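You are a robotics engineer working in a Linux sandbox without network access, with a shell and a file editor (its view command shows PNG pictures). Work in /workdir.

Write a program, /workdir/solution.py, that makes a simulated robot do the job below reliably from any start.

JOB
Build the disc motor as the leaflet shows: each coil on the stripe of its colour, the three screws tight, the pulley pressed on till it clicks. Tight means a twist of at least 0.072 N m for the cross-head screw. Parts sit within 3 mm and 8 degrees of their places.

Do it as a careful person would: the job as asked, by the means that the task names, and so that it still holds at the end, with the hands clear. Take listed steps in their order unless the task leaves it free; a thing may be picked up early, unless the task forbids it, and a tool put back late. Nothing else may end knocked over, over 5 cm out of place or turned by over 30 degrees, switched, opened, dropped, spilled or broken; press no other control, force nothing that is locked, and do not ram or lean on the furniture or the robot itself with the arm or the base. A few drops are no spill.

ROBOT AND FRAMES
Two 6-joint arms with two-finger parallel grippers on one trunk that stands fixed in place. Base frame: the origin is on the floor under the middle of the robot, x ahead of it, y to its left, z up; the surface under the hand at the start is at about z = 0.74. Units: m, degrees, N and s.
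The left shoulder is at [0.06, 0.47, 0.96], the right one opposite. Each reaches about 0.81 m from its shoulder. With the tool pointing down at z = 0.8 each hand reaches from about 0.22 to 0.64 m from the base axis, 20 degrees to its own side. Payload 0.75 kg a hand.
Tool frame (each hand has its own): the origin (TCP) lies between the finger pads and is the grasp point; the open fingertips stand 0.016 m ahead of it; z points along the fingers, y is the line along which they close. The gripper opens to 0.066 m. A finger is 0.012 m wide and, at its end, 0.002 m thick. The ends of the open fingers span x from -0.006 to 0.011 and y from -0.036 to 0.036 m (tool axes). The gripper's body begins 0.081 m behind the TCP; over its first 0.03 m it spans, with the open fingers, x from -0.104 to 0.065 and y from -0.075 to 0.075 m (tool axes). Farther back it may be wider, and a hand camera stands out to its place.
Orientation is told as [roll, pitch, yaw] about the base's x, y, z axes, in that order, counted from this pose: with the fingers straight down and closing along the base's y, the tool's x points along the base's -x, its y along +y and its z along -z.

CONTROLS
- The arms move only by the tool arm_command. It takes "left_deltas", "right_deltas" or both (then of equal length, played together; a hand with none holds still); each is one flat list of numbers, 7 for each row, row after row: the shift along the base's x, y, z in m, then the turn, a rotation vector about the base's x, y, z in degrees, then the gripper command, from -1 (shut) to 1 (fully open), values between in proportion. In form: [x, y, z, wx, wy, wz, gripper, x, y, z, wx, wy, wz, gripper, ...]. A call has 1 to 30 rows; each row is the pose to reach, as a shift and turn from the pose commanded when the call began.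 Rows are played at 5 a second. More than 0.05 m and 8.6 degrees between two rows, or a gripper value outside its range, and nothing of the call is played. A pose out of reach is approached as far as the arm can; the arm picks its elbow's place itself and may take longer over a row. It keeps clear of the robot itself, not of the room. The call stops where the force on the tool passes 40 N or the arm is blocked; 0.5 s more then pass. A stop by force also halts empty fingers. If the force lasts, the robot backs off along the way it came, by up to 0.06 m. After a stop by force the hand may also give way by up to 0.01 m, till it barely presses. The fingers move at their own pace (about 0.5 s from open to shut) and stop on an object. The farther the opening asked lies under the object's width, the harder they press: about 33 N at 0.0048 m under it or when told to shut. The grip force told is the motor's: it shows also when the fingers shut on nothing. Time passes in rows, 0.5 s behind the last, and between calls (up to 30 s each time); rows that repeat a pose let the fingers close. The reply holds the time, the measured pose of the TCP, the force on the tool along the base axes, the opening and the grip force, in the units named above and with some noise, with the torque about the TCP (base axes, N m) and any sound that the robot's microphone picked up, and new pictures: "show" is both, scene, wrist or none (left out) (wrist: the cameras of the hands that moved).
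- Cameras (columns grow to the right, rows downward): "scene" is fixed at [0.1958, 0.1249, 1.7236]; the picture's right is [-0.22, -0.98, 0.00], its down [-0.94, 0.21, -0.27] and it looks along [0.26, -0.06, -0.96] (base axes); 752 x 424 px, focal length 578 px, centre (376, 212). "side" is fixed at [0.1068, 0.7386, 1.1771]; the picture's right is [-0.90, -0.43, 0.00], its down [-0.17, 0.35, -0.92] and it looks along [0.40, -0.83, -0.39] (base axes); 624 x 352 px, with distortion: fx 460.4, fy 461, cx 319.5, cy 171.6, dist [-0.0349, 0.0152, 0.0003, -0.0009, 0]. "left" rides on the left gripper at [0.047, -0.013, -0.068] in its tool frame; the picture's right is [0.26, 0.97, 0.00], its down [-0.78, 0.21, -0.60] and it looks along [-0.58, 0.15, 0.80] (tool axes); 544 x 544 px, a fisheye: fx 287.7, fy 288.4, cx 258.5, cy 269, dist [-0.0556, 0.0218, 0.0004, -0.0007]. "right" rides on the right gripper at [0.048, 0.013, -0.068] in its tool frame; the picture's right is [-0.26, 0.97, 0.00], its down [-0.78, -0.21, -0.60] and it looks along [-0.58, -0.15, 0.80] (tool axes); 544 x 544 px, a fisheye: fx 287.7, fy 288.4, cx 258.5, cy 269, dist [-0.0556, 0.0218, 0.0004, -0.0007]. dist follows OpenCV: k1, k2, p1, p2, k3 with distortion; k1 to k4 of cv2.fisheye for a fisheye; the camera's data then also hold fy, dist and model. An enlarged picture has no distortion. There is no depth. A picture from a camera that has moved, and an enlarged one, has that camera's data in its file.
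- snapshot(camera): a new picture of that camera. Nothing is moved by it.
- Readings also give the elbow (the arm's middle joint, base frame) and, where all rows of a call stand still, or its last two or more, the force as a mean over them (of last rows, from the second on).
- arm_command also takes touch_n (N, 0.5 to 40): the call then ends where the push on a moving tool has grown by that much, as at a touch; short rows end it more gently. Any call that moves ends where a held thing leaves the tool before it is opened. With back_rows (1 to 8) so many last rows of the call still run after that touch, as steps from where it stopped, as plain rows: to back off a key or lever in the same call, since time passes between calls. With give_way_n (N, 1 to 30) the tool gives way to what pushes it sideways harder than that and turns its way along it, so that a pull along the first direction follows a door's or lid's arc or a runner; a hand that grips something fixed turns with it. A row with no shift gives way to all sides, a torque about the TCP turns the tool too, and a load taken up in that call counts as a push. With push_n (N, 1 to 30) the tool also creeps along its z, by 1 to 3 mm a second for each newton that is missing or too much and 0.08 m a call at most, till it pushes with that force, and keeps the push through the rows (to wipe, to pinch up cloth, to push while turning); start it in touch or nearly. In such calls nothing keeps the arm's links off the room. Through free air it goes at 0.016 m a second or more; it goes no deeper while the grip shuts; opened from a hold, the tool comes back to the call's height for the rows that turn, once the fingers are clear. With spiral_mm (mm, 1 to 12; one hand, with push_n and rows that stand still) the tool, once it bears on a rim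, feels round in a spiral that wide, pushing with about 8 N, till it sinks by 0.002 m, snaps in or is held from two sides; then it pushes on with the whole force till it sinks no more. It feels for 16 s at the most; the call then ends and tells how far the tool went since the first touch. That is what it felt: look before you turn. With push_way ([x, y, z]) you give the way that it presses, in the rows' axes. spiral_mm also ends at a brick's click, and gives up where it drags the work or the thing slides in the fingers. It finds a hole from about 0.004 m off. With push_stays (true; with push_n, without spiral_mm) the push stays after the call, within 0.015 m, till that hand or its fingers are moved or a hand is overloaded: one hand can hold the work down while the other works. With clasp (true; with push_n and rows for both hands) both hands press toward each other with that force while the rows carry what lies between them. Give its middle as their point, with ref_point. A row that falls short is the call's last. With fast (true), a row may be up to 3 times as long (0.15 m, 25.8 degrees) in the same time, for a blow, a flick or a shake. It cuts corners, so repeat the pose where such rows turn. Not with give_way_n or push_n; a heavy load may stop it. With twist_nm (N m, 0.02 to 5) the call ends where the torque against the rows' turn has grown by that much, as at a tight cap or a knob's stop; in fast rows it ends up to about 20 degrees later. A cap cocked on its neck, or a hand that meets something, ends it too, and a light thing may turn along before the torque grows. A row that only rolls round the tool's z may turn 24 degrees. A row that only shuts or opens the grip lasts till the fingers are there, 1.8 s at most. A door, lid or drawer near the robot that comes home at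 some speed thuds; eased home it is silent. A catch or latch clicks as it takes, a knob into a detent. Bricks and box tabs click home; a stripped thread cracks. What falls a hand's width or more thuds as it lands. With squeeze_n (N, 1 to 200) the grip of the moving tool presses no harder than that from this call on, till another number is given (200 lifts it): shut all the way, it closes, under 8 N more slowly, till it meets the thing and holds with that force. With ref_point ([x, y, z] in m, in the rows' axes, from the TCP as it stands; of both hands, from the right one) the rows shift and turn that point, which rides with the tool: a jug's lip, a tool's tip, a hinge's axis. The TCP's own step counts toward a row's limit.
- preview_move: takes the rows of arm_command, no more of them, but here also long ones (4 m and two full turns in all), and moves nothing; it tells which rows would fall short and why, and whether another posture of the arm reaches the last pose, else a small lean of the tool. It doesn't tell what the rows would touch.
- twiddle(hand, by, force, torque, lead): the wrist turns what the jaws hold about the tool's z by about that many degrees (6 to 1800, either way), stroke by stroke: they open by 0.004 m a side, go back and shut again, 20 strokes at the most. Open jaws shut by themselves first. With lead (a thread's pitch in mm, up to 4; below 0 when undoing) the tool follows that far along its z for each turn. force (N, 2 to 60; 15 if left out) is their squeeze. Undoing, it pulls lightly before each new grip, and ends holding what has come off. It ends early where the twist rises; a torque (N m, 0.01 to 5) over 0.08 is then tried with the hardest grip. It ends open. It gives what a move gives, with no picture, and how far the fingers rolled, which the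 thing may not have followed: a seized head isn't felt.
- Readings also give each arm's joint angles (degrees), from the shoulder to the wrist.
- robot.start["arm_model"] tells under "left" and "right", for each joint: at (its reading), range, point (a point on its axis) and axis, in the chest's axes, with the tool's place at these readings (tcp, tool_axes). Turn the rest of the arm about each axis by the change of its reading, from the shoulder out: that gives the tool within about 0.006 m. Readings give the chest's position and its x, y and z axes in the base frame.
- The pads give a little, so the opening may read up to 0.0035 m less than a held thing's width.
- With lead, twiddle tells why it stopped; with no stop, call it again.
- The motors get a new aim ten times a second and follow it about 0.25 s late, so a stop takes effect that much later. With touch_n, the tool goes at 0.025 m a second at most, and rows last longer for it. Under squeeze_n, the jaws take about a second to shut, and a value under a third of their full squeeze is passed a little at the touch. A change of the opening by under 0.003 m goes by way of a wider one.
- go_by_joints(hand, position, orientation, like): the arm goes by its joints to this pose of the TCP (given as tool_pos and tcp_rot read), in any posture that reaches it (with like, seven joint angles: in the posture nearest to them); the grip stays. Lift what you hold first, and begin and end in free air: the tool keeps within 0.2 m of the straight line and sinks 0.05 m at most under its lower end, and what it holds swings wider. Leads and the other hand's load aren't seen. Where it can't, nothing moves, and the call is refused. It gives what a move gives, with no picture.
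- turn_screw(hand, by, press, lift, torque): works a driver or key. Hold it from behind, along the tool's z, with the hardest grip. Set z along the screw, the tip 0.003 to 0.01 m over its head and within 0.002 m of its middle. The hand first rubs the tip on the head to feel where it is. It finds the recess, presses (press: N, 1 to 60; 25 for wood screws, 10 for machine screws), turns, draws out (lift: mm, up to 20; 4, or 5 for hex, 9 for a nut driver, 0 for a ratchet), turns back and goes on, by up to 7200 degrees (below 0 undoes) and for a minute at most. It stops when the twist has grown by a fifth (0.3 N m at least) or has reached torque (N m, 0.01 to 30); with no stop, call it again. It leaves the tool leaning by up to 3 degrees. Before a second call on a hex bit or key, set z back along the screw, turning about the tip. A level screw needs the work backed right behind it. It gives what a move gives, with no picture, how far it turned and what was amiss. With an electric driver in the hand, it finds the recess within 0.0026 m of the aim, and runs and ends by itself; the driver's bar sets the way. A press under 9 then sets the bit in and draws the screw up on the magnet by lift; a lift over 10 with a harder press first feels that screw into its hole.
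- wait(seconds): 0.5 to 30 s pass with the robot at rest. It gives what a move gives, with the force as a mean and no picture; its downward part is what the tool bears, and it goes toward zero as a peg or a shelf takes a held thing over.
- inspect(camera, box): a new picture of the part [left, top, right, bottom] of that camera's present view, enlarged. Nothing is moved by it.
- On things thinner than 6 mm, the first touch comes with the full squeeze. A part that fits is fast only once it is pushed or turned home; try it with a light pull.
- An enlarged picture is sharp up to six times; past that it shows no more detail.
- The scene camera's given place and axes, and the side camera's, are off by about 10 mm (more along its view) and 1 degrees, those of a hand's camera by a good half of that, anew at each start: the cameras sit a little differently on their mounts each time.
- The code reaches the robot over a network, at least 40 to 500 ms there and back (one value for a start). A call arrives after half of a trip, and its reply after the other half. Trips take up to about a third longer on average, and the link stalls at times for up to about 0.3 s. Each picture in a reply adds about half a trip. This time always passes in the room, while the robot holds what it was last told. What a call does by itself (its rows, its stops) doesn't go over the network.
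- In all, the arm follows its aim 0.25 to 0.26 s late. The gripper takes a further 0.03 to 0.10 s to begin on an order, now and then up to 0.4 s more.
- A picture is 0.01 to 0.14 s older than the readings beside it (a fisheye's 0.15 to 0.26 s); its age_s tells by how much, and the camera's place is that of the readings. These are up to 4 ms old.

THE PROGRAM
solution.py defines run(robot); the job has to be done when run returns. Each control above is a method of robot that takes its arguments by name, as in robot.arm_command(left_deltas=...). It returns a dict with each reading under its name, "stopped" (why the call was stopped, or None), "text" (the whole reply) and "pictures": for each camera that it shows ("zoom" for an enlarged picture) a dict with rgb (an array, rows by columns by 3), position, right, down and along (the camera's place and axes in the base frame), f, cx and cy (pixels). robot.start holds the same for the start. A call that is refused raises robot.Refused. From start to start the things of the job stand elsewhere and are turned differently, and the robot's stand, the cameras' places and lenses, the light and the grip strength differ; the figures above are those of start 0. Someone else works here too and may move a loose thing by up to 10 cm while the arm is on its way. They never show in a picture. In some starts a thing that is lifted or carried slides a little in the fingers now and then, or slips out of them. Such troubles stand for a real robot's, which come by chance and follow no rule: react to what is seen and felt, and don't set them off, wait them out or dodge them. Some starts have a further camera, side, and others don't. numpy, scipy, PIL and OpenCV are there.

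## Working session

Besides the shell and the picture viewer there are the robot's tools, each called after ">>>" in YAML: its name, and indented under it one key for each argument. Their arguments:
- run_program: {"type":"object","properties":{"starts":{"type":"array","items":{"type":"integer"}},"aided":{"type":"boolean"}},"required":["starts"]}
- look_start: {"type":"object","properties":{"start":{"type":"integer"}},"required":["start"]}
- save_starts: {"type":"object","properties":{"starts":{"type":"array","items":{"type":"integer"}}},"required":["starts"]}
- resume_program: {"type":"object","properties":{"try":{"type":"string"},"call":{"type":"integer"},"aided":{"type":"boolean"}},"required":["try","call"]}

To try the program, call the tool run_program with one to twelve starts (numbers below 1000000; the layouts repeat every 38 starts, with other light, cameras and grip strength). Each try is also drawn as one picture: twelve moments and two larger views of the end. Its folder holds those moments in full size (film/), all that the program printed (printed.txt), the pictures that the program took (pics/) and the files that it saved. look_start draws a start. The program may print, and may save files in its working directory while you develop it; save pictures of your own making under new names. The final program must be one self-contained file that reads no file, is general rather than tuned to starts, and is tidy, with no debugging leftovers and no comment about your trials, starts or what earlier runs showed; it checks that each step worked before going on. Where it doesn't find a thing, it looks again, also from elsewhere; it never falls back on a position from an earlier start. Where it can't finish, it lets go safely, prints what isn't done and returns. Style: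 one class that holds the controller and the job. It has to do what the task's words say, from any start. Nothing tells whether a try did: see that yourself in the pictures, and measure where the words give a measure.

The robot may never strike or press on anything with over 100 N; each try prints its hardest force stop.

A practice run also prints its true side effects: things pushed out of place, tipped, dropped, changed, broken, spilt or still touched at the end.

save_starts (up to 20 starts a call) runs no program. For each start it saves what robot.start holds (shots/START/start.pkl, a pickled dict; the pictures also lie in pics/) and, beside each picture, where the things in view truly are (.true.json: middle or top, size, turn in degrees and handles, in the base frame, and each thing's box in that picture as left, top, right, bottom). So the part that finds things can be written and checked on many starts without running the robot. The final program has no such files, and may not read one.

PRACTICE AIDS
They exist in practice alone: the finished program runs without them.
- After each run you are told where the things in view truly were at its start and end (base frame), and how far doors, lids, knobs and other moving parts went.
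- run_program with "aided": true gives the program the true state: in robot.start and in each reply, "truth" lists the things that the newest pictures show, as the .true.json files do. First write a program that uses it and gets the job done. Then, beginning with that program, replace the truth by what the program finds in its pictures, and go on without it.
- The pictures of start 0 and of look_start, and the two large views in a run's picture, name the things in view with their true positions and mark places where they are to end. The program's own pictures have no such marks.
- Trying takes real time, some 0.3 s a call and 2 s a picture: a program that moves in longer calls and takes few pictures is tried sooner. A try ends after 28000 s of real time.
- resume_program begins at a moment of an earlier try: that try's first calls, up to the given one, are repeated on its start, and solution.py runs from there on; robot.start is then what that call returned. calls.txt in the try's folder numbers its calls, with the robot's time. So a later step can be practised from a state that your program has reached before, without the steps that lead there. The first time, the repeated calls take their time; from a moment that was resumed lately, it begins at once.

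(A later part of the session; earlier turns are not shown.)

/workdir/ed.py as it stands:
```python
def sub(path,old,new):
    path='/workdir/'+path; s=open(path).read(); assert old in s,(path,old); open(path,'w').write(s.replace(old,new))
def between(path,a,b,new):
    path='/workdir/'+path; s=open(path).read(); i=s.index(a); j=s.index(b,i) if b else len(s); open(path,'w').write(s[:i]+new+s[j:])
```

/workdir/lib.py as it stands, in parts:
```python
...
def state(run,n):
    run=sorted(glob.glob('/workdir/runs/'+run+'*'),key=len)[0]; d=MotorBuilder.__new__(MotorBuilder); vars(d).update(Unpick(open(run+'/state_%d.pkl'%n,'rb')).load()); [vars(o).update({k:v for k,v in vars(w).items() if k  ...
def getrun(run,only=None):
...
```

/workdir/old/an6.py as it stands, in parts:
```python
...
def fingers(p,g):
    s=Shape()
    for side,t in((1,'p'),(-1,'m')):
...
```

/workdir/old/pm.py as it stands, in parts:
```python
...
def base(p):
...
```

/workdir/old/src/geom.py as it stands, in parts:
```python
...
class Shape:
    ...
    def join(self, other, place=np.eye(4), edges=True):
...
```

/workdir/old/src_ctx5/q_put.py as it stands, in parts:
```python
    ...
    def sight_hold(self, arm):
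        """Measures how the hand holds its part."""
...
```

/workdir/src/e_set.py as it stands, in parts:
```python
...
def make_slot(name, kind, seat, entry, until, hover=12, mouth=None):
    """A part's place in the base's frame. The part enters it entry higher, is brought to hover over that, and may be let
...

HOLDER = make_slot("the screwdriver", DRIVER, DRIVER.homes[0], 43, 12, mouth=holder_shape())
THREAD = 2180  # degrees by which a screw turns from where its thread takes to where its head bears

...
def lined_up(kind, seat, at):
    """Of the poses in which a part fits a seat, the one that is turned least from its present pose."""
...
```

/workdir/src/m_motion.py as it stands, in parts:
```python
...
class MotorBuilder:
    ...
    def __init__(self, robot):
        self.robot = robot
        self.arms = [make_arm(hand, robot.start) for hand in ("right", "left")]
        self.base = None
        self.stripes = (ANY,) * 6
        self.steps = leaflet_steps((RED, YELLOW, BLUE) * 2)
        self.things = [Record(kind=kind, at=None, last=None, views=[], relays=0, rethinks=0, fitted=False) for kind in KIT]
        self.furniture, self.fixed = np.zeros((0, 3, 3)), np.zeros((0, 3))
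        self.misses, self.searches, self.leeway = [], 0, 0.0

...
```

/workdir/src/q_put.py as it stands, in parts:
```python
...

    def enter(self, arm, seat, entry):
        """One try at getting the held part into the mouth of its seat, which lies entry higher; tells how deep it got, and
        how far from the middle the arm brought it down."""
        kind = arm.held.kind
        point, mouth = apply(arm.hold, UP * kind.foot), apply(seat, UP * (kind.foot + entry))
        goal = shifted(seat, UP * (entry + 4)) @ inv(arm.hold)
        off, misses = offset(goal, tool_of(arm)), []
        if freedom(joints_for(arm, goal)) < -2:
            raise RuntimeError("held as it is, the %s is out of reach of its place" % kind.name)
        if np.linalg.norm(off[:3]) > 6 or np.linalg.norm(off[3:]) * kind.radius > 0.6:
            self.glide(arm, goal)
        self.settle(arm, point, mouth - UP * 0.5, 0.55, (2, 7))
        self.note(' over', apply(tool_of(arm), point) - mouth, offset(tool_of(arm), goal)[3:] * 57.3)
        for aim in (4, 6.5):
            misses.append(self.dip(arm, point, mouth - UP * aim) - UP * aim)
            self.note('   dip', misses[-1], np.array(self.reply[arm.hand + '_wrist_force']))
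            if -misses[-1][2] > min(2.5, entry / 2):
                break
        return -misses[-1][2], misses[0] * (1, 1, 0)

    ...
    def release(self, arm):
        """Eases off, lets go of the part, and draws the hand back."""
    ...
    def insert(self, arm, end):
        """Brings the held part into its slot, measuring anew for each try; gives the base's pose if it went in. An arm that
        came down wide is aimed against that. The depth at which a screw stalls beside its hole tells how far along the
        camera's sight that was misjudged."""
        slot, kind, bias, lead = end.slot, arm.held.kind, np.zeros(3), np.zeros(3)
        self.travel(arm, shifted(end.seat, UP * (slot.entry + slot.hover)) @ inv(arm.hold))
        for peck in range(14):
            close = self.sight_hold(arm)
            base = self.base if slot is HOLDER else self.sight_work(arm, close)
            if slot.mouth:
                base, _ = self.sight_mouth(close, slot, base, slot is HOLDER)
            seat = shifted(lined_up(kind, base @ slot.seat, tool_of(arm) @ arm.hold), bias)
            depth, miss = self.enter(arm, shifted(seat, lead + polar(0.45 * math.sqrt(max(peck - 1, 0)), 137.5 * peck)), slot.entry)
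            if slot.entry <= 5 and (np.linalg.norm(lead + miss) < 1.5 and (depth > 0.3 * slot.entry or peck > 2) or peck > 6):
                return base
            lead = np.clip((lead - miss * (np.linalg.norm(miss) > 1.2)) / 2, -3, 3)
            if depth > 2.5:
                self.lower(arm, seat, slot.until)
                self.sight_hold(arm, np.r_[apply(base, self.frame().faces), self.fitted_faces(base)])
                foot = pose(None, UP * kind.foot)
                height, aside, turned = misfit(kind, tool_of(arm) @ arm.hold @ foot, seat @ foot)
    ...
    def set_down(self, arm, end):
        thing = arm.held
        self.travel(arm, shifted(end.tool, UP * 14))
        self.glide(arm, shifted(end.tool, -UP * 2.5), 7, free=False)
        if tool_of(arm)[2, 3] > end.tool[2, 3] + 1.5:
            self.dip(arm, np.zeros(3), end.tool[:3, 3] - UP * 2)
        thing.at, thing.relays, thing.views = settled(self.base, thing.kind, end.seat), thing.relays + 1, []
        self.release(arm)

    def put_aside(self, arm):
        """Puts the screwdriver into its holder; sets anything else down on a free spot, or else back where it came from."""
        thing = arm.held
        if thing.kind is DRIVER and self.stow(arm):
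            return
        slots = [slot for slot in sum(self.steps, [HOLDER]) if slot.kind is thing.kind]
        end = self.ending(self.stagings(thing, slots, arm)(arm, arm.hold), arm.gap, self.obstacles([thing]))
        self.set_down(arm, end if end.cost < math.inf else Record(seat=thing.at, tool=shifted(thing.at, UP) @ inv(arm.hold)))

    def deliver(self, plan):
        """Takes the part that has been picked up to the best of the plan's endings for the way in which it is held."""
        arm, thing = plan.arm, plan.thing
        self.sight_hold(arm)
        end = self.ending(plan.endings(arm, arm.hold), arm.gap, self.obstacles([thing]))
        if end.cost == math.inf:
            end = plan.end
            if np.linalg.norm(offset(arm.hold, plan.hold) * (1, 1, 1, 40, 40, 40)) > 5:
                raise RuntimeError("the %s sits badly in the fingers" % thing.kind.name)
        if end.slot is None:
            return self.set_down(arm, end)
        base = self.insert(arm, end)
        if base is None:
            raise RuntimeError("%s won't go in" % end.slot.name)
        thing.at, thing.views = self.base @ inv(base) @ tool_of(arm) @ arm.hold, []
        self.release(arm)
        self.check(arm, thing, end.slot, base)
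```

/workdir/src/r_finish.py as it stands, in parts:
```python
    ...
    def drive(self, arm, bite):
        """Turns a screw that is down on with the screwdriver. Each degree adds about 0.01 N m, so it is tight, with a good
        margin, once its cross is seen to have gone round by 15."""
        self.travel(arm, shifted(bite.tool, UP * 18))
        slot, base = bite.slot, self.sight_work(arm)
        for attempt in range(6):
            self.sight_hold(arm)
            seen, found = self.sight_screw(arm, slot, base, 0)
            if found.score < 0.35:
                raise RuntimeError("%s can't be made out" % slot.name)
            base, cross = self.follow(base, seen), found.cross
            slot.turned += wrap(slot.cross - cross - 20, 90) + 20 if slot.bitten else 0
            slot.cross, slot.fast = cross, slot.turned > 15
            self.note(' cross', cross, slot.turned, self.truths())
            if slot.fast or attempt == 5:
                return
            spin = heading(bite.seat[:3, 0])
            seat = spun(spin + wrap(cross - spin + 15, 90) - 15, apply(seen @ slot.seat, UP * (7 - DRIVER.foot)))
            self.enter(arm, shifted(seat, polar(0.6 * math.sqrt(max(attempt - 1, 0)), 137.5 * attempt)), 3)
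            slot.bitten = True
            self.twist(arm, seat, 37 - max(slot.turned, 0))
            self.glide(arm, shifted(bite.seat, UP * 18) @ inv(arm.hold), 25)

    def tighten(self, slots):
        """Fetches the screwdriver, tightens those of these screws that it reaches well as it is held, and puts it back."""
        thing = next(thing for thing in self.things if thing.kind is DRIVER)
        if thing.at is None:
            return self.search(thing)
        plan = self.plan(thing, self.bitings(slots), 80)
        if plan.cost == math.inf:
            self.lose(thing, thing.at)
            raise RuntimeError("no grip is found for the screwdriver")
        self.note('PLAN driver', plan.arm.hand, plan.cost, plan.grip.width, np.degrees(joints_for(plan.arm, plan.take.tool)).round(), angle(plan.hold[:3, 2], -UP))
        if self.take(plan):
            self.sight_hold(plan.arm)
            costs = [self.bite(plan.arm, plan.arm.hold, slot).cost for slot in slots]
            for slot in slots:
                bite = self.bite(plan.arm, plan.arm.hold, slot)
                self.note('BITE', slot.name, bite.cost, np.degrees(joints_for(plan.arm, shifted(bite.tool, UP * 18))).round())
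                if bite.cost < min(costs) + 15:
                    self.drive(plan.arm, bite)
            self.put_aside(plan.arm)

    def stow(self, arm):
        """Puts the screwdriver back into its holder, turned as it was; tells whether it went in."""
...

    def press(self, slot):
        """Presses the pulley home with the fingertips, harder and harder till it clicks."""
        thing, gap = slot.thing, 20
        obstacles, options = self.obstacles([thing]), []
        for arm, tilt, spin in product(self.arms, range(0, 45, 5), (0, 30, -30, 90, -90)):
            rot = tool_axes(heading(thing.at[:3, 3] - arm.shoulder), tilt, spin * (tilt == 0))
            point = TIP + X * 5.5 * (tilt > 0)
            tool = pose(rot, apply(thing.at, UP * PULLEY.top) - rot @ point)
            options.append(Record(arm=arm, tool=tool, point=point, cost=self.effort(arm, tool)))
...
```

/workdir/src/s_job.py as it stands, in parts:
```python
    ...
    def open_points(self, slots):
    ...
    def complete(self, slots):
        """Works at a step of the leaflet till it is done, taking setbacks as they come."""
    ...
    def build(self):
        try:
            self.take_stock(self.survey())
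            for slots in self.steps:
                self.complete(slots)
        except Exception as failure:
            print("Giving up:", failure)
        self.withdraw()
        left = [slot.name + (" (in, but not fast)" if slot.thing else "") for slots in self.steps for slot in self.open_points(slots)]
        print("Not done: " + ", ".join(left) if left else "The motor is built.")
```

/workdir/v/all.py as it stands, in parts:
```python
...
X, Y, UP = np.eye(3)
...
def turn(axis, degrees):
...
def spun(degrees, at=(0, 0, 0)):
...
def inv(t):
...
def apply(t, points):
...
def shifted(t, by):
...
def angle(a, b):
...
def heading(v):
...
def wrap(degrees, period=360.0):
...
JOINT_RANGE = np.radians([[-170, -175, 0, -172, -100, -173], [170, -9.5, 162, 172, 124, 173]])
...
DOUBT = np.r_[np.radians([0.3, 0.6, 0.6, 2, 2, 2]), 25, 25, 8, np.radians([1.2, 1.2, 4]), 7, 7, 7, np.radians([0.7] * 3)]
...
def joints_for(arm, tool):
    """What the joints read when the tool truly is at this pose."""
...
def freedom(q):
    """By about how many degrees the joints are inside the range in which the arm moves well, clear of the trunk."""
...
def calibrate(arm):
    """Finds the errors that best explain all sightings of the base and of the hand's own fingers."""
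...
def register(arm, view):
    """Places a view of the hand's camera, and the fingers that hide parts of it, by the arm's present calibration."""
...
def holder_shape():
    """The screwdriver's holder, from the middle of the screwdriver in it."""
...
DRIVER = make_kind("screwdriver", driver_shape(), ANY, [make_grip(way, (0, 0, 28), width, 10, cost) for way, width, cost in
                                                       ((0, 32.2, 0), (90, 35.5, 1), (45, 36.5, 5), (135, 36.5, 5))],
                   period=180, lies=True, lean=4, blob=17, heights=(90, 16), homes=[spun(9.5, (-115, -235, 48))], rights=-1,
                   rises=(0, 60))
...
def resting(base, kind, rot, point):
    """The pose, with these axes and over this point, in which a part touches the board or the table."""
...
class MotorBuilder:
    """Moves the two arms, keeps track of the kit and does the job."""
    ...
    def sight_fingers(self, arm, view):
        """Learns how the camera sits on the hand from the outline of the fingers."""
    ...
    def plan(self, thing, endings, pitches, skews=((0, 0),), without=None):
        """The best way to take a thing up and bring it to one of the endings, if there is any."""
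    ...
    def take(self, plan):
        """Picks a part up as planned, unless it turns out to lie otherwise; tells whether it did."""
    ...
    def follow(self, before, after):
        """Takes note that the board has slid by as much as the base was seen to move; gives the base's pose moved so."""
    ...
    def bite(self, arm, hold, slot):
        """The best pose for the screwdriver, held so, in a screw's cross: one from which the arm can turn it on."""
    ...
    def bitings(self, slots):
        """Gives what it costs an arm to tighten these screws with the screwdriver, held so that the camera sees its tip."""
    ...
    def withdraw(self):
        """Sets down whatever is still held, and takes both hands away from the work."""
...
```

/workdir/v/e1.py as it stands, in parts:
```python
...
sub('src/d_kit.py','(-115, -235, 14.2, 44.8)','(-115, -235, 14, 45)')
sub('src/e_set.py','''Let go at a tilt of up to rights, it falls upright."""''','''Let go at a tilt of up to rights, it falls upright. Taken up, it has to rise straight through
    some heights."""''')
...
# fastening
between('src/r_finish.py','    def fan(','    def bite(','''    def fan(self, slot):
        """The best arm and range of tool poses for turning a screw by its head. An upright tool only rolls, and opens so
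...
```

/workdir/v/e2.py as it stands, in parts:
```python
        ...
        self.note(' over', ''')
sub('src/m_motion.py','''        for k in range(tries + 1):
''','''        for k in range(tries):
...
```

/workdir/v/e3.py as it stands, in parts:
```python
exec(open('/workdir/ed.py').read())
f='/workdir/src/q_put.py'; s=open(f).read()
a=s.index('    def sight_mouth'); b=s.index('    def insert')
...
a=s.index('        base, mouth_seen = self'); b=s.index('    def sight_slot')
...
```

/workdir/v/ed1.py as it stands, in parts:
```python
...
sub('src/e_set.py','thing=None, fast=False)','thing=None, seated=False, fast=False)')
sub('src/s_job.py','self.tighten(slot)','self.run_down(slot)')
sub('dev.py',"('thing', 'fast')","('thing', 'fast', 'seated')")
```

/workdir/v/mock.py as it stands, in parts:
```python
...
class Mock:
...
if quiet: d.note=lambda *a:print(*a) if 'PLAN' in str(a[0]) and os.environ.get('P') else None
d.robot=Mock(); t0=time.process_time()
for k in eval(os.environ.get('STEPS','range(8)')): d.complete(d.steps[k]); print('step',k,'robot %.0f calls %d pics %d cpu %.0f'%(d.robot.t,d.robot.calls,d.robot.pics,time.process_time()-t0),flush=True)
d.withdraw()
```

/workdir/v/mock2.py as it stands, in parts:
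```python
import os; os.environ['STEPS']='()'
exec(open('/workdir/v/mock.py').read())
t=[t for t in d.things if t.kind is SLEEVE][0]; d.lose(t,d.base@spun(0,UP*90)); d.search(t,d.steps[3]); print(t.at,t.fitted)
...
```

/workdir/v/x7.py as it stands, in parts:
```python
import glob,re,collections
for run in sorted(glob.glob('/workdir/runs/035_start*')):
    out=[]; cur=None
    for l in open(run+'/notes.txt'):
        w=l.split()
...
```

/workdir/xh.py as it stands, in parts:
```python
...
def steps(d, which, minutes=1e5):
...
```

View /workdir/v/a.png

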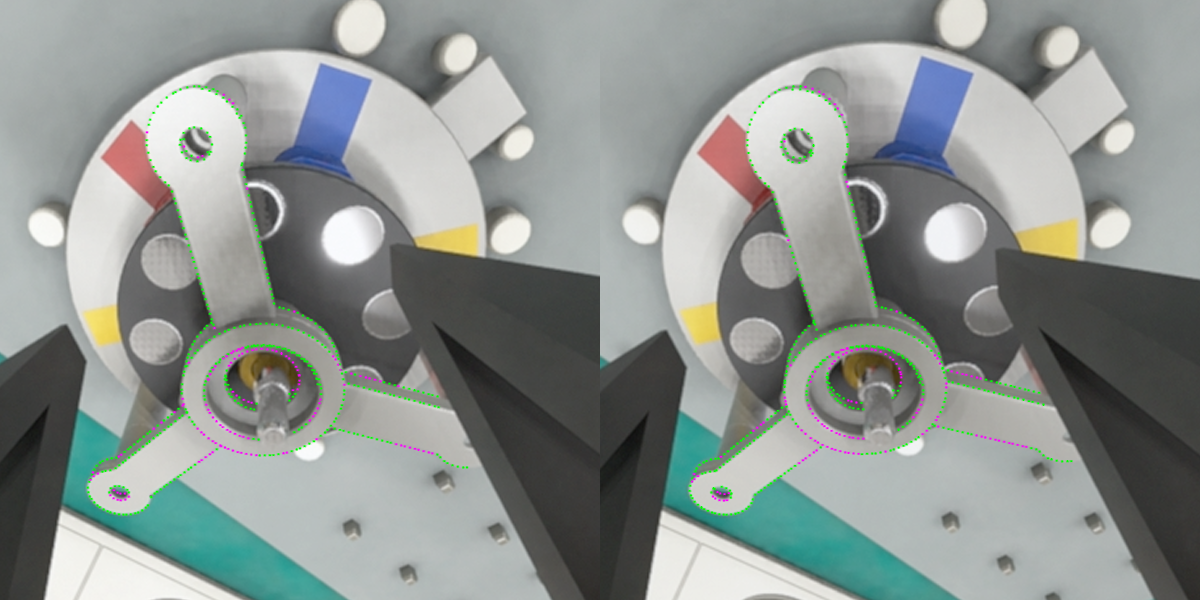

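```bash
cd /workdir && cat v/w7.py; cat > v/x9.py <<'EOF'
exec(open('/workdir/lib.py').read())
import re
for s in eval(sys.argv[1]):
    run='035_start%d'%s; folder='/workdir/runs/'+run
    L=getrun(run,range(40)); out=[]
    for hand in ('right','left'):
        V=[v for v in L.views if v.hand==hand][:4]; arm=V[0].arm; arm.sightings=[]; arm.errors=np.zeros(len(DOUBT))
        d=MotorBuilder.__new__(MotorBuilder); d.note=lambda *a:out.append('%s%d:%.2f(%.1f)'%(hand[0],v.gap,a[2],np.linalg.norm(a[4])))
        for v in V:
            register(arm,v); d.sight_fingers(arm,v); calibrate(arm)
    print(s,' '.join(out),flush=True)
EOF
(python3 v/x9.py "[38,39,40,43,47,48]" > v/o1.txt 2>&1 &) ; python3 v/x9.py "[64,66,67,68,69,70]"; sleep 5; cat v/o1.txt
```

```text
exec(open('/workdir/lib.py').read())
import re
ims=[];lab=[]
runs=sorted(glob.glob('/workdir/runs/03[2345]_*'))[int(sys.argv[1])::2]
for run in runs:
    name=run.split('/')[-1]
    try: L=getrun(name,range(8))
    except Exception as e: print(name,e); continue
    for v in L.views[:2]:
        arm=v.arm; got=arm.errors[12:15].copy(); arm.errors=np.zeros(18); register(arm,v); v.screens=np.zeros((0,3,3)); sh=finger_shape(v.gap)
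        cam=lambda f:offset(inv(f.at)@v.at@inv(v.lens),arm.camera)*DEG
        t=time.process_time(); old=fit(sh,v.tool,[v],firmness(8,1),(12,7,4,2,0.8),300)
        G=[v.tool@pose(None,s) for s in product((-8,0,8),repeat=3)]
        new=best_fit(sh,G,[v],firmness(8,1),(6,4,3,2,1.3,0.8),300)
        print(name,v.hand[0],'old %.2f'%old.score,cam(old)[:3],'new %.2f'%new.score,cam(new),'%.1fs'%(time.process_time()-t),'DIFF' if np.linalg.norm(cam(old)[:3]-cam(new)[:3])>1.5 else '',flush=True)
64 r66:0.77(4.1) r30:0.86(0.4) r10:0.87(0.7) r65:0.82(0.4) l66:0.76(4.9) l29:0.78(0.6) l10:0.87(2.3) l66:0.81(1.3)
66 r66:0.78(5.2) r30:0.88(0.5) r10:0.86(1.0) r65:0.82(0.5) l65:0.78(2.5) l30:0.80(1.0) l10:0.92(4.6) l65:0.83(1.1)
67 r66:0.76(7.3) r29:0.87(0.3) r9:0.85(3.7) r65:0.82(0.2) l66:0.76(5.2) l29:0.79(0.3) l9:0.82(4.9) l65:0.83(1.5)
68 r66:0.75(9.4) r30:0.84(0.3) r10:0.83(1.9) r65:0.79(0.8) l65:0.80(3.7) l30:0.83(0.7) l10:0.93(1.4) l65:0.83(0.6)
69 r65:0.83(5.0) r30:0.87(0.7) r9:0.80(3.8) r65:0.83(0.5) l65:0.78(7.1) l30:0.82(1.1) l9:0.87(7.5) l65:0.84(1.1)
70 r65:0.76(5.8) r30:0.82(0.5) r10:0.83(1.1) r66:0.79(1.0) l65:0.79(6.5) l30:0.82(0.6) l9:0.83(5.4) l65:0.83(1.6)
38 r65:0.79(0.9) r30:0.88(0.7) r10:0.87(1.6) r65:0.85(0.4) l66:0.84(11.7) l30:0.84(0.3) l9:0.88(0.1) l65:0.89(0.7)
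39 r65:0.76(7.3) r30:0.86(0.9) r10:0.85(0.9) r65:0.79(0.2) l66:0.77(20.7) l30:0.79(1.6) l9:0.78(9.4) l66:0.78(3.4)
40 r66:0.82(7.0) r30:0.84(0.2) r10:0.89(0.5) r66:0.83(0.3) l65:0.76(5.2) l30:0.76(0.6) l10:0.77(4.9) l66:0.81(1.8)
43 r66:0.79(7.0) r30:0.85(0.2) r9:0.79(3.5) r65:0.83(0.5) l65:0.81(2.6) l29:0.82(0.5) l9:0.91(1.6) l65:0.82(1.4)
47 r65:0.81(5.9) r29:0.85(0.7) r9:0.86(1.3) r65:0.85(0.4) l65:0.80(6.0) l30:0.82(1.2) l10:0.91(1.3) l66:0.86(0.5)
48 r66:0.84(11.9) r30:0.84(0.2) r10:0.88(0.8) r66:0.84(0.3) l66:0.77(3.6) l29:0.78(0.4) l10:0.90(1.3) l66:0.79(0.8)
```

```bash
cd /workdir && ls runs/035_start70/state_* runs/035_start67/state_* runs/035_start43/state_* | tr '\n' ' ' | sed 's#runs/035_start##g'; echo; (P=1 STEPS='[5,6,7]' python3 v/mock.py 035_start70 702 v 2>&1 | grep "PLAN\|BITE\|step\|Error\|Setback\|File" > v/o1.txt &) ; P=1 STEPS='[4,5]' python3 v/mock.py 035_start67 478 v 2>&1 | grep "PLAN\|BITE\|step\|Error\|Setback\|File\|fan"; cat v/o1.txt
```

```text
43/state_1018.pkl 43/state_1020.pkl 43/state_1024.pkl 43/state_1046.pkl 43/state_114.pkl 43/state_129.pkl 43/state_159.pkl 43/state_173.pkl 43/state_195.pkl 43/state_205.pkl 43/state_208.pkl 43/state_220.pkl 43/state_247.pkl 43/state_250.pkl 43/state_257.pkl 43/state_259.pkl 43/state_264.pkl 43/state_269.pkl 43/state_285.pkl 43/state_287.pkl 43/state_309.pkl 43/state_37.pkl 43/state_449.pkl 43/state_461.pkl 43/state_494.pkl 43/state_513.pkl 43/state_536.pkl 43/state_55.pkl 43/state_559.pkl 43/state_587.pkl 43/state_742.pkl 43/state_83.pkl 43/state_839.pkl 43/state_918.pkl 43/state_992.pkl 67/state_138.pkl 67/state_152.pkl 67/state_181.pkl 67/state_194.pkl 67/state_219.pkl 67/state_233.pkl 67/state_259.pkl 67/state_268.pkl 67/state_272.pkl 67/state_288.pkl 67/state_37.pkl 67/state_428.pkl 67/state_450.pkl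 67/state_478.pkl 67/state_525.pkl 67/state_548.pkl 67/state_552.pkl 67/state_555.pkl 67/state_560.pkl 67/state_565.pkl 67/state_568.pkl 67/state_57.pkl 67/state_572.pkl 67/state_575.pkl 67/state_579.pkl 67/state_582.pkl 67/state_603.pkl 67/state_608.pkl 67/state_611.pkl 67/state_83.pkl 67/state_99.pkl 70/state_119.pkl 70/state_132.pkl 70/state_157.pkl 70/state_170.pkl 70/state_197.pkl 70/state_212.pkl 70/state_239.pkl 70/state_253.pkl 70/state_285.pkl 70/state_306.pkl 70/state_332.pkl 70/state_352.pkl 70/state_36.pkl 70/state_376.pkl 70/state_397.pkl 70/state_417.pkl 70/state_536.pkl 70/state_55.pkl 70/state_620.pkl 70/state_702.pkl 70/state_79.pkl 70/state_797.pkl 70/state_886.pkl 70/state_914.pkl 70/state_93.pkl 70/state_935.pkl 
PLAN plate right 0.02 [  25. -190.   14.] tilt 0 w 15.8 [  9. -38.  74.   2.  54. -50.] [ 30. -36.  58.   1.  67. -29.] the plate
step 4 robot 26 calls 19 pics 5 cpu 1
PLAN screw right 0.0 [-187.  -98.    1.] tilt 0 w 9.2 [ 35. -56. 110.   2.  36.   3.] [ 29. -41.  66.   1.  65.  -0.] the screw at 240 degrees
PLAN screw right 0.29 [ -44. -104.   10.] tilt 0 w 9.2 [ 23. -46.  88.   6.  38. -19.] [ 39. -36.  56.  -0.  59.  11.] the screw at 120 degrees
PLAN screw right 2.2 [100. -41.  10.] tilt 0 w 9.2 [ 19. -23.  47.  22.  48. -50.] [ 29. -36.  59.   2.  41.  -1.] the screw at 0 degrees
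fan right 26 50 100 8.29 [ 22. -27.  43.  27.  61. -68.]
fan right 0 150 300 1.07 [  38.  -43.   70.    1.   62. -152.]
fan right 0 150 300 1.07 [  24.  -57.   96.    2.   51. -152.]
PLAN driver right 2.31 32.2 [-15. -85. 141.  27.  18. -45.] 20.0
BITE the screw at 0 degrees 0.69 [ 17. -59.  82.  21.  56. -63.]
BITE the screw at 120 degrees 0.54 [ 33. -72. 102.  11.  41. -23.]
BITE the screw at 240 degrees 0.6 [ 19. -83. 115.   8.  38. -16.]
step 5 robot 766 calls 410 pics 95 cpu 28
```

```bash
cd /workdir && cat v/o1.txt; cat > v/x10.py <<'EOF'
exec(open('/workdir/lib.py').read())
rng=np.random.default_rng(int(sys.argv[1]))
for xy in eval(sys.argv[2]):
  for rep in range(3):
    d=state('035_start70',702)
    for a in d.arms: a.errors[:]=0
    d.follow(d.base,spun(rng.uniform(-4,4),(*xy,749)))
    drv=d.things[0]; drv.at=d.base@DRIVER.homes[0]
    slots=d.steps[5]
    for s in slots: s.cross=rng.uniform(-45,45)
    left=list(slots); out=[]
    while left and len(out)<3:
        t=time.process_time(); plan=d.plan(drv,d.bitings(left),80)
        if plan.cost==math.inf: out.append('NONE'); break
        B=[d.bite(plan.arm,plan.hold,s) for s in left]; m=min(b.cost for b in B)
        out.append('%s %.1f tilt %d take%s '%(plan.arm.hand[0],plan.cost,angle(plan.hold[:3,2],-UP),np.degrees(joints_for(plan.arm,plan.take.tool))[1:5].round())+' '.join('%.1f(e%d)'%(b.cost,np.degrees(joints_for(plan.arm,shifted(b.tool,UP*18))[2])) for b in B))
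        left=[s for s,b in zip(left,B) if not b.cost<m+15]
    print(xy,' | '.join(out),flush=True)
EOF
(python3 v/x10.py 1 "[(480,30),(480,-20),(530,-120)]" > v/o2.txt 2>&1 &); python3 v/x10.py 2 "[(480,-70),(530,-170),(480,-170)]"; sleep 3; cat v/o2.txt
```

```text
(480, -70) r 3.7 tilt 25 take[-52.  91.   8.  75.] 2.6(e37) 3.1(e53) 0.9(e82)
(480, -70) r 6.2 tilt 34 take[-53.  97. -31.  70.] 5.4(e56) 1.8(e68) 2.4(e91)
(480, -70) r 7.6 tilt 19 take[-67. 115. -30.  42.] 3.1(e32) 1.5(e48) 0.7(e65)
(530, -170) r 3.4 tilt 19 take[-71. 121.  -2.  20.] 5.0(e42) 0.7(e54) 0.7(e81)
(530, -170) r 3.5 tilt 19 take[-69. 118.   5.  21.] 6.0(e41) 0.6(e57) 0.6(e77)
(530, -170) r 5.2 tilt 29 take[-58. 103. -33.  60.] 4.6(e29) 1.5(e74) 1.6(e91)
(480, -170) r 2.2 tilt 19 take[-79. 132.  -7.  17.] 0.6(e61) 0.6(e67) 0.7(e92)
(480, -170) r 2.2 tilt 19 take[-80. 133. -11.  17.] 0.5(e59) 0.5(e72) 0.6(e93)
(480, -170) r 2.2 tilt 19 take[-77. 130.  -1.  17.] 0.6(e60) 0.7(e63) 0.7(e86)
(480, 30) r 14.6 tilt 39 take[-33.  62.  15.  99.] inf(e35) 5.6(e45) 2.8(e76) | l 15.2 tilt 54 take[-15.  33. -41.  24.] 8.4(e70)
(480, 30) l 13.1 tilt 50 take[-14.  29. -31.  31.] 5.9(e52) 5.4(e57) 7.3(e56)
(480, 30) l 16.7 tilt 50 take[-12.  24. -27.  32.] 5.4(e67) 5.9(e63) 5.8(e43)
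(480, -20) r 11.3 tilt 25 take[-48.  84.  10.  78.] inf(e21) 2.8(e35) 0.9(e65) | r 10.4 tilt 34 take[-50.  92.  31.  72.] 3.3(e37)
(480, -20) r 5.1 tilt 34 take[-43.  78.  13.  88.] 4.8(e30) 2.1(e53) 2.0(e80)
(480, -20) r 4.9 tilt 34 take[-40.  73.  10.  91.] 3.4(e37) 2.5(e45) 2.1(e82)
(530, -120) r 6.5 tilt 34 take[-52.  95. -37.  65.] 5.9(e53) 2.2(e53) 2.4(e81)
(530, -120) r 4.1 tilt 25 take[-61. 107.  34.  50.] 3.0(e39) 2.0(e42) 0.8(e78)
(530, -120) r 5.7 tilt 29 take[-54.  96. -31.  63.] 5.4(e47) 2.4(e43) 1.5(e84)
```

```bash
cd /workdir && grep -H "slipped\|leaves\|left the tool\|thud" runs/0[23]*_start*/notes.txt | cut -c1-200 | sed 's#runs/##; s#/notes.txt##' | head -40; ls -d runs/03[2-5]_* | wc -l; P=1 STEPS='[5,6,7]' python3 v/mock.py 035_start70 702 v 2>&1 | grep "PLAN\|BITE\|step\|Error\|Setback\|File"
```

```text
024_start0:382 t473 STOP/SOUND arm_command stopped in row 13 (right hand): the held thing left the tool; the commanded pose is now the measured one []
024_start0:382 t473 roll 300 gap 0.0 F 22.5 tq 0.07 lag [0. 0. 0. 0. 0. 0.] [-1.64  7.17  1.53] [-0.8 -1.   0.2] stopped in row 13 (right hand): the held thing left the tool; the comman
029_start1:291 t712 STOP/SOUND arm_command None ['heard: thud']
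031_start0:254 t514 STOP/SOUND arm_command stopped in row 10 (right hand): the held thing left the tool; the commanded pose is now the measured one []
033_start11:383 t777 STOP/SOUND arm_command stopped in row 8 (right hand): the held thing left the tool; the commanded pose is now the measured one []
033_start11:390 t791 STOP/SOUND arm_command stopped in row 7 (right hand): the held thing left the tool; the commanded pose is now the measured one []
033_start13:188 t333 STOP/SOUND arm_command stopped in row 2 (right hand): the held thing left the tool; the commanded pose is now the measured one []
033_start16:180 t317 STOP/SOUND arm_command stopped in row 10 (right hand): the held thing left the tool; the commanded pose is now the measured one []
033_start16:187 t327 STOP/SOUND arm_command stopped in row 10 (right hand): the held thing left the tool; the commanded pose is now the measured one []
033_start16:195 t338 STOP/SOUND arm_command stopped in row 6 (right hand): the held thing left the tool; the commanded pose is now the measured one []
033_start16:203 t352 STOP/SOUND arm_command stopped in row 10 (right hand): the held thing left the tool; the commanded pose is now the measured one []
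033_start16:209 t361 STOP/SOUND arm_command stopped in row 10 (right hand): the held thing left the tool; the commanded pose is now the measured one []
033_start16:311 t520 STOP/SOUND arm_command stopped in row 10 (right hand): the held thing left the tool; the commanded pose is now the measured one []
034_start27:482 t978 STOP/SOUND arm_command stopped in row 11 (right hand): the held thing left the tool; the commanded pose is now the measured one []
034_start27:489 t990 STOP/SOUND arm_command stopped in row 9 (right hand): the held thing left the tool; the commanded pose is now the measured one []
034_start27:497 t1004 STOP/SOUND arm_command stopped in row 11 (right hand): the held thing left the tool; the commanded pose is now the measured one []
034_start27:505 t1017 STOP/SOUND arm_command stopped in row 11 (right hand): the held thing left the tool; the commanded pose is now the measured one []
034_start29:664 t1456 STOP/SOUND arm_command stopped in row 11 (right hand): the held thing left the tool; the commanded pose is now the measured one []
034_start29:672 t1470 STOP/SOUND arm_command stopped in row 10 (right hand): the held thing left the tool; the commanded pose is now the measured one []
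034_start29:680 t1483 STOP/SOUND arm_command stopped in row 10 (right hand): the held thing left the tool; the commanded pose is now the measured one []
034_start29:688 t1496 STOP/SOUND arm_command stopped in row 10 (right hand): the held thing left the tool; the commanded pose is now the measured one []
034_start29:696 t1509 STOP/SOUND arm_command stopped in row 8 (right hand): the held thing left the tool; the commanded pose is now the measured one []
034_start29:704 t1523 STOP/SOUND arm_command stopped in row 6 (right hand): the held thing left the tool; the commanded pose is now the measured one []
034_start29:712 t1539 STOP/SOUND arm_command stopped in row 10 (right hand): the held thing left the tool; the commanded pose is now the measured one []
034_start29:720 t1553 STOP/SOUND arm_command stopped in row 10 (right hand): the held thing left the tool; the commanded pose is now the measured one []
034_start29:728 t1566 STOP/SOUND arm_command stopped in row 11 (right hand): the held thing left the tool; the commanded pose is now the measured one []
034_start29:736 t1580 STOP/SOUND arm_command stopped in row 10 (right hand): the held thing left the tool; the commanded pose is now the measured one []
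034_start29:744 t1594 STOP/SOUND arm_command stopped in row 10 (right hand): the held thing left the tool; the commanded pose is now the measured one []
034_start29:752 t1607 STOP/SOUND arm_command stopped in row 10 (right hand): the held thing left the tool; the commanded pose is now the measured one []
034_start29:760 t1620 STOP/SOUND arm_command stopped in row 8 (right hand): the held thing left the tool; the commanded pose is now the measured one []
034_start29:772 t1642 STOP/SOUND arm_command stopped in row 9 (right hand): the held thing left the tool; the commanded pose is now the measured one []
034_start30:646 t1149 STOP/SOUND arm_command stopped in row 10 (left hand): the held thing left the tool; the commanded pose is now the measured one []
034_start30:652 t1158 STOP/SOUND arm_command stopped in row 9 (left hand): the held thing left the tool; the commanded pose is now the measured one []
034_start30:663 t1176 STOP/SOUND arm_command stopped in row 9 (left hand): the held thing left the tool; the commanded pose is now the measured one []
034_start30:668 t1184 STOP/SOUND arm_command stopped in row 10 (left hand): the held thing left the tool; the commanded pose is now the measured one []
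034_start30:673 t1192 STOP/SOUND arm_command stopped in row 10 (left hand): the held thing left the tool; the commanded pose is now the measured one []
034_start30:679 t1201 STOP/SOUND arm_command stopped in row 9 (left hand): the held thing left the tool; the commanded pose is now the measured one []
034_start30:687 t1213 STOP/SOUND arm_command stopped in row 9 (left hand): the held thing left the tool; the commanded pose is now the measured one []
034_start30:695 t1224 STOP/SOUND arm_command stopped in row 9 (left hand): the held thing left the tool; the commanded pose is now the measured one []
034_start30:700 t1233 STOP/SOUND arm_command stopped in row 10 (left hand): the held thing left the tool; the commanded pose is now the measured one []
48
PLAN driver right 6.67 35.5 [ 46. -54.  99. -29.  67. 142.] 35.0
BITE the screw at 0 degrees 6.23 [ 46. -42.  58. -24.  41.  42.]
BITE the screw at 120 degrees 2.03 [ 41. -41.  57.  34.  56. -74.]
BITE the screw at 240 degrees 2.33 [  30.  -40.   54.   32.   85. -115.]
step 5 robot 117 calls 64 pics 19 cpu 52
PLAN bearing right 2.4 [-65. 115.  13.] tilt 0 w 30 [ 55. -20.  36.   6.  62. -41.] [ 44. -38.  59.   3.  55. -19.] the upper bearing
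step 6 robot 153 calls 89 pics 25 cpu 59
PLAN pulley right 4.25 [-174.   -4.   -0.] tilt 0 w 32 [ 69. -44.  91. -30.  38.  98.] [ 45. -45.  71.  -0.  40.  -1.] the pulley
step 7 robot 195 calls 121 pics 34 cpu 64
```

```bash
cd /workdir && grep -H "SETBACK.*slipped" runs/0[23]*_start*/notes.txt | cut -c1-140 | sed 's#runs/##; s#/notes.txt##'; for r in 035_start38; do grep -B8 -A6 "SETBACK.*slipped" runs/$r/notes.txt | cut -c1-160; done; echo; awk '$4=="hold" || $3=="hold"' runs/035_start*/notes.txt | tr -d '[]' | awk '{d=sqrt($6^2+$7^2+$8^2); r=sqrt($9^2+$10^2+$11^2); if (d>4||r>8) n++; m++} END{print n,m}'
```

```text
034_start33:353 t694 SETBACK RuntimeError('the rotor slipped out of the fingers') 
035_start38:42 t117 SETBACK RuntimeError('the bearing slipped out of the fingers') 
035_start67:268 t674 SETBACK RuntimeError('the yellow coil slipped out of the fingers') 
37 t77 found screw [ -64. -256.    9.] [-0.  0.  1.]
37 t77 found screw [-189. -175.    1.] [ 0. -0.  1.]
37 t77 found screw [-161. -141.   10.] [-0.  0.  1.]
37 t77 CHECKPOINT 
37 t77 PLAN bearing right 1.99 [-125.  115.   13.] tilt 0 w 30 [ 60. -25.  47.   1.  56.   0.] [ 44. -28.  53.   1.  53.  -0.] the lower bearing
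39 t112 examine 2 bearing right 0.83 242 [0.67 0.27 0.49] [ 0. -0.  1.]
40 t114  at grip [-0.96 -0.45  0.94] [-0.09 -0.04  0.31]
41 t115  gap 28.9 30 27.4
42 t117 SETBACK RuntimeError('the bearing slipped out of the fingers') 
42 t117 CHECKPOINT 
43 t120 STOP/SOUND arm_command stopped in row 1 (right hand): the held thing left the tool; the commanded pose is now the measured one []
44 t121 SETBACK RuntimeError('the right arm was stopped on its way: stopped in row 1 (right hand): the held thing left the tool; the commanded pose is now the m
44 t121 CHECKPOINT 
49 t138 found bearing [-125.  115.   13.] [ 0. -0.  1.]
49 t138 CHECKPOINT 

23 783
```

```bash
cd /workdir && grep -n HOLDER src/*.py | cut -c1-150; python3 - <<'EOF'
exec(open('/workdir/ed.py').read())
sub('src/e_set.py', '''HOLDER = make_slot("the screwdriver", DRIVER, DRIVER.homes[0], 43, 12, mouth=holder_shape())
''', '')
sub('src/m_motion.py', '''        self.furniture, self.fixed = np.zeros((0, 3, 3)), np.zeros((0, 3))
''', '''        self.holder = make_slot("the screwdriver in its holder", DRIVER, DRIVER.homes[0], 43, 12, mouth=holder_shape())
        self.driver = self.holder.thing = next(thing for thing in self.things if thing.kind is DRIVER)
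        self.furniture, self.fixed = np.zeros((0, 3, 3)), np.zeros((0, 3))
''')
sub('src/q_put.py', 'slot is HOLDER', 'slot is self.holder')
sub('src/q_put.py', 'sum(self.steps, [HOLDER])', 'sum(self.steps, [self.holder])')
sub('src/q_put.py', '''        if thing.kind is DRIVER and self.stow(arm):''', '''        if thing is self.driver and self.stow(arm):''')
sub('src/q_put.py', '''            return self.set_down(arm, end)
        base = self.insert(arm, end)
''', '''            return self.set_down(arm, end)
        if thing is self.driver:
            thing.at = end.seat
            return self.put_aside(arm)
        base = self.insert(arm, end)
''')
sub('src/r_finish.py', '''        thing = next(thing for thing in self.things if thing.kind is DRIVER)
        if thing.at is None:''', '''        thing = self.driver
        if thing.at is None:''')
sub('src/r_finish.py', '''        if self.take(plan):
            self.sight_hold(plan.arm)
''', '''        self.holder.thing = None
        if self.take(plan):
            self.sight_hold(plan.arm)
''')
between('src/r_finish.py', '''        thing = arm.held
        seat = lined_up(DRIVER''', '    def press(', '''        seat = lined_up(DRIVER, self.base @ self.holder.seat, self.driver.at)
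        if freedom(joints_for(arm, seat @ inv(arm.hold))) < -12 or self.insert(arm, Record(slot=self.holder, seat=seat)) is None:
            return False
        self.driver.at, self.holder.thing = seat, self.driver
        self.release(arm)
        return True

''')
sub('src/s_job.py', '''            for slots in self.steps:
                self.complete(slots)
''', '''            for slots in self.steps + [[self.holder]]:
                self.complete(slots)
''')
sub('src/s_job.py', '''for slots in self.steps for slot in self.open_points(slots)]''', '''for slot in self.open_points(sum(self.steps, []) + [self.holder])]''')
sub('lib.py', "d.note=lambda *a:print(*[round", "d.driver=d.things[0]; vars(d).setdefault('holder',make_slot('the holder', DRIVER, DRIVER.homes[0], 43, 12, mouth=holder_shape())); d.note=lambda *a:print(*[round")
EOF
sed -n '/def stow/,/return True/p' src/r_finish.py; sed -n 60,140p dev.py; cat x15.py mk.sh
```

```text
src/e_set.py:66:HOLDER = make_slot("the screwdriver", DRIVER, DRIVER.homes[0], 43, 12, mouth=holder_shape())
src/q_put.py:114:            base = self.base if slot is HOLDER else self.sight_work(arm, close)
src/q_put.py:116:                base, _ = self.sight_mouth(close, slot, base, slot is HOLDER)
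src/q_put.py:198:        slots = [slot for slot in sum(self.steps, [HOLDER]) if slot.kind is thing.kind]
src/r_finish.py:168:        seat = lined_up(DRIVER, self.base @ HOLDER.seat, thing.at)
src/r_finish.py:169:        if self.insert(arm, Record(slot=HOLDER, seat=seat)) is None:
    def stow(self, arm):
        """Puts the screwdriver back into its holder, turned as it was; tells whether it went in."""
        seat = lined_up(DRIVER, self.base @ self.holder.seat, self.driver.at)
        if freedom(joints_for(arm, seat @ inv(arm.hold))) < -12 or self.insert(arm, Record(slot=self.holder, seat=seat)) is None:
            return False
        self.driver.at, self.holder.thing = seat, self.driver
        self.release(arm)
        return True
        self.shots.append({**{k: x for k, x in vars(v).items() if k not in ('rgb', 'arm')}, 'hand': arm.hand}); return v

    def advance(self, slots):
        self.checkpoint()
        try:
            return MotorBuilder.advance(self, slots)
        except Exception as e:
            self.note('SETBACK', repr(e), traceback.format_exc() if not isinstance(e, RuntimeError) else ''); raise
        finally:
            if os.path.exists('/workdir/STOP') or time.time() > self.until: raise KeyboardInterrupt('stopped by hand')

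    def checkpoint(self, tag=''):
        state = {k: v for k, v in vars(self).items() if k not in ('robot', 'notes', 'shots', 'calls', 'pic0', 'until')}
        Pick(open('state_%d.pkl' % self.n, 'wb')).dump(state); self.note('CHECKPOINT', tag)

    def dump(self):
        Pick(open('log.pkl', 'wb')).dump(dict(shots=self.shots, calls=self.calls, base=self.base, arms=self.arms, things=self.things, stripes=self.stripes, steps=self.steps))


EXTRA = {}


def run(robot):
    d = Dev(robot); t0, c0 = time.time(), time.process_time(); d.until = t0 + 1e9
    try:
        experiment(d)
    except BaseException:
        d.note('CRASH', traceback.format_exc()); print(traceback.format_exc().strip().split('\n')[-1])
    d.dump(); print('real %.0f cpu %.0f robot %.0f calls %d' % (time.time() - t0, time.process_time() - c0, d.t, d.n))


def experiment(d):
    d.until = time.time() + 60 * 105
    d.build()
#!/bin/bash
# mk.sh experiment.py [resume state]  |  mk.sh final
cd /workdir
if [ "$1" = final ]; then cat src/[a-z]_*.py | grep -v '^ *self\.note(' > solution.py; else
{ cat src/[a-y]_*.py; if [ -n "$2" ]; then echo "RESUME='/workdir/runs/$2'"; else echo "RESUME=None"; fi; cat dev.py xh.py $1; } > solution.py; fi
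python3 -c "import ast;ast.parse(open('solution.py').read())"
```

```bash
cd /workdir && python3 - <<'EOF'
exec(open('/workdir/ed.py').read())
sub('src/q_put.py', """        if freedom(joints_for(arm, goal)) < -2:
            raise RuntimeError("held as it is, the %s is out of reach of its place" % kind.name)
""", "")
sub('src/q_put.py', """    def enter(self, arm, seat, entry):""", '''    def reaches(self, arm, at):
        """Whether the arm, not quite stretched, can bring its part to a pose at all as that now sits in the fingers."""
        q = joints_for(arm, at @ inv(arm.hold))
        return q[2] > 0.2 and np.allclose(q, np.clip(q, *JOINT_RANGE), atol=0.02)

    def enter(self, arm, seat, entry):''')
sub('src/q_put.py', """            depth, miss = self.enter(""", """            if not self.reaches(arm, shifted(seat, UP * slot.entry)):
                break
            depth, miss = self.enter(""")
sub('src/r_finish.py', "if freedom(joints_for(arm, seat @ inv(arm.hold))) < -12 or", "if not self.reaches(arm, seat) or")
sub('src/r_finish.py', """            if slot.fast or attempt == 5:
                return
            spin = heading(bite.seat[:3, 0])
            seat = spun(spin + wrap(cross - spin + 15, 90) - 15, apply(seen @ slot.seat, UP * (7 - DRIVER.foot)))
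""", """            spin = heading(bite.seat[:3, 0])
            seat = spun(spin + wrap(cross - spin + 15, 90) - 15, apply(seen @ slot.seat, UP * (7 - DRIVER.foot)))
            if slot.fast or attempt == 5 or not self.reaches(arm, seat):
                return
""")
sub('v/mock.py', "d.withdraw()", "d.complete([d.holder]); d.withdraw()")
EOF
sed -n '/def insert/,/return None/p' src/q_put.py
cat > v/x11.py <<'EOF'
import sys,os
src=open('/workdir/v/mock.py').read()
src=src.replace("d.robot=Mock(); t0","d.holder.thing=None; d.driver.at=resting(d.base,DRIVER,turn(UP,float(os.environ['Y']))@turn(X,90),apply(d.base,np.array([-100.,-340,0])))\nd.robot=Mock(); t0")
exec(src)
EOF
(P=1 STEPS='[0,1,2,3,4]' python3 v/mock.py 035_start43 37 2>&1 | cut -c1-200 > v/o1.txt &); for y in 20 130 250; do Y=$y P=1 STEPS='[]' python3 v/x11.py 035_start70 935 2>&1 | cut -c1-200; done; sleep 20; cat v/o1.txt
```

```text
    def insert(self, arm, end):
        """Brings the held part into its slot, measuring anew for each try; gives the base's pose if it went in. An arm that
        came down wide is aimed against that. The depth at which a screw stalls beside its hole tells how far along the
        camera's sight that was misjudged."""
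        slot, kind, bias, lead = end.slot, arm.held.kind, np.zeros(3), np.zeros(3)
        self.travel(arm, shifted(end.seat, UP * (slot.entry + slot.hover)) @ inv(arm.hold))
        for peck in range(14):
            close = self.sight_hold(arm)
            base = self.base if slot is self.holder else self.sight_work(arm, close)
            if slot.mouth:
                base, _ = self.sight_mouth(close, slot, base, slot is self.holder)
            seat = shifted(lined_up(kind, base @ slot.seat, tool_of(arm) @ arm.hold), bias)
            if not self.reaches(arm, shifted(seat, UP * slot.entry)):
                break
            depth, miss = self.enter(arm, shifted(seat, lead + polar(0.45 * math.sqrt(max(peck - 1, 0)), 137.5 * peck)), slot.entry)
            if slot.entry <= 5 and (np.linalg.norm(lead + miss) < 1.5 and (depth > 0.3 * slot.entry or peck > 2) or peck > 6):
                return base
            lead = np.clip((lead - miss * (np.linalg.norm(miss) > 1.2)) / 2, -3, 3)
            if depth > 2.5:
                self.lower(arm, seat, slot.until)
                self.sight_hold(arm, np.r_[apply(base, self.frame().faces), self.fitted_faces(base)])
                foot = pose(None, UP * kind.foot)
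                height, aside, turned = misfit(kind, tool_of(arm) @ arm.hold @ foot, seat @ foot)
                self.note(' in', height, aside, turned)
                if height < slot.entry - 2.5 and aside < 4 and turned < 12:
                    return base
            elif kind is SCREW:
                sight = seat[:3, 3] + UP * 5.9 - close.at[:3, 3]
                bias = sight / -sight[2] * np.clip(-bias[2] + 0.6 * (depth - 0.5), -2.5, 2.5)
                self.note(' bias', bias)
            self.glide(arm, shifted(tool_of(arm), UP * (slot.entry + 7 - misfit(kind, tool_of(arm) @ arm.hold, seat)[0])))
        return None
PLAN screwdriver right 6.306055023424326 [-100. -340.    7.] tilt 90 w 35.5 [ -19.  -37.  100.   43.   69. -158.] [ 47. -55.  99. -29.  68. -38.] the holder
PLAN screwdriver right 8.620630805062303 [-100. -340.    7.] tilt 90 w 35.5 [ 20. -37.  84. -11.  73. -13.] [ 52. -45.  92. -38.  84. 148.] the holder
PLAN screwdriver right 61.744895865442416 [-100. -340.    7.] tilt 90 w 35.5 [ 12. -59. 120.   5.  30.  30.] [  2. -36.  72.   0.  55.   4.] [  95. -380.    7.]
PLAN screwdriver right 67.62002286202684 [  95. -380.    7.] tilt 90 w 35.5 [  3. -38.  77.  -0.  48.   5.] [  3. -44.  89.  -0.  42.   5.] [  55. -380.    7.]
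PLAN screwdriver right 73.61912752763122 [  55. -380.    7.] tilt 90 w 35.5 [  3. -44.  89.  -0.  42.   5.] [  3. -38.  77.  -0.  48.   5.] [  95. -380.    7.]
PLAN screwdriver right 79.62002286202684 [  95. -380.    7.] tilt 89 w 35.5 [  3. -38.  77.  -0.  48.   5.] [  3. -44.  89.  -0.  42.   5.] [  55. -380.    7.]
PLAN screwdriver right 85.61912752763122 [  55. -380.    7.] tilt 90 w 35.5 [  3. -44.  89.  -0.  42.   5.] [  3. -38.  77.  -0.  48.   5.] [  95. -380.    7.]
PLAN screwdriver right 91.62002286202684 [  95. -380.    7.] tilt 90 w 35.5 [  3. -38.  77.  -0.  48.   5.] [  3. -44.  89.  -0.  42.   5.] [  55. -380.    7.]
PLAN screwdriver right 97.61912752763122 [  55. -380.    7.] tilt 90 w 35.5 [  3. -44.  89.  -0.  42.   5.] [  3. -38.  77.  -0.  48.   5.] [  95. -380.    7.]
PLAN screwdriver right 103.62002286202684 [  95. -380.    7.] tilt 90 w 35.5 [  3. -38.  77.  -0.  48.   5.] [  3. -44.  89.  -0.  42.   5.] [  55. -380.    7.]
PLAN screwdriver right 109.61912752763122 [  55. -380.    7.] tilt 90 w 35.5 [  3. -44.  89.  -0.  42.   5.] [  3. -38.  77.  -0.  48.   5.] [  95. -380.    7.]
PLAN screwdriver right 115.62002286202684 [  95. -380.    7.] tilt 90 w 35.5 [  3. -38.  77.  -0.  48.   5.] [  3. -44.  89.  -0.  42.   5.] [  55. -380.    7.]
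PLAN screwdriver right 121.61912752763122 [  55. -380.    7.] tilt 90 w 35.5 [  3. -44.  89.  -0.  42.   5.] [  3. -38.  77.  -0.  48.   5.] [  95. -380.    7.]
PLAN screwdriver right 127.62002286202684 [  95. -380.    7.] tilt 90 w 35.5 [  3. -38.  77.  -0.  48.   5.] [  3. -44.  89.  -0.  42.   5.] [  55. -380.    7.]
PLAN screwdriver right 133.61912752763124 [  55. -380.    7.] tilt 90 w 35.5 [  3. -44.  89.  -0.  42.   5.] [  3. -38.  77.  -0.  48.   5.] [  95. -380.    7.]
PLAN screwdriver right 139.62002286202684 [  95. -380.    7.] tilt 90 w 35.5 [  3. -38.  77.  -0.  48.   5.] [  3. -44.  89.  -0.  42.   5.] [  55. -380.    7.]
PLAN screwdriver right 145.61912752763124 [  55. -380.    7.] tilt 90 w 35.5 [  3. -44.  89.  -0.  42.   5.] [  3. -38.  77.  -0.  48.   5.] [  95. -380.    7.]
PLAN screwdriver right 151.62002286202684 [  95. -380.    7.] tilt 90 w 35.5 [  3. -38.  77.  -0.  48.   5.] [  3. -44.  89.  -0.  42.   5.] [  55. -380.    7.]
Traceback (most recent call last):
  File "/workdir/v/x11.py", line 4, in <module>
    exec(src)
    ~~~~^^^^^
  File "<string>", line 61, in <module>
  File "/workdir/v/all.py", line 2138, in complete
    raise RuntimeError("too many setbacks")
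RuntimeError: too many setbacks
```

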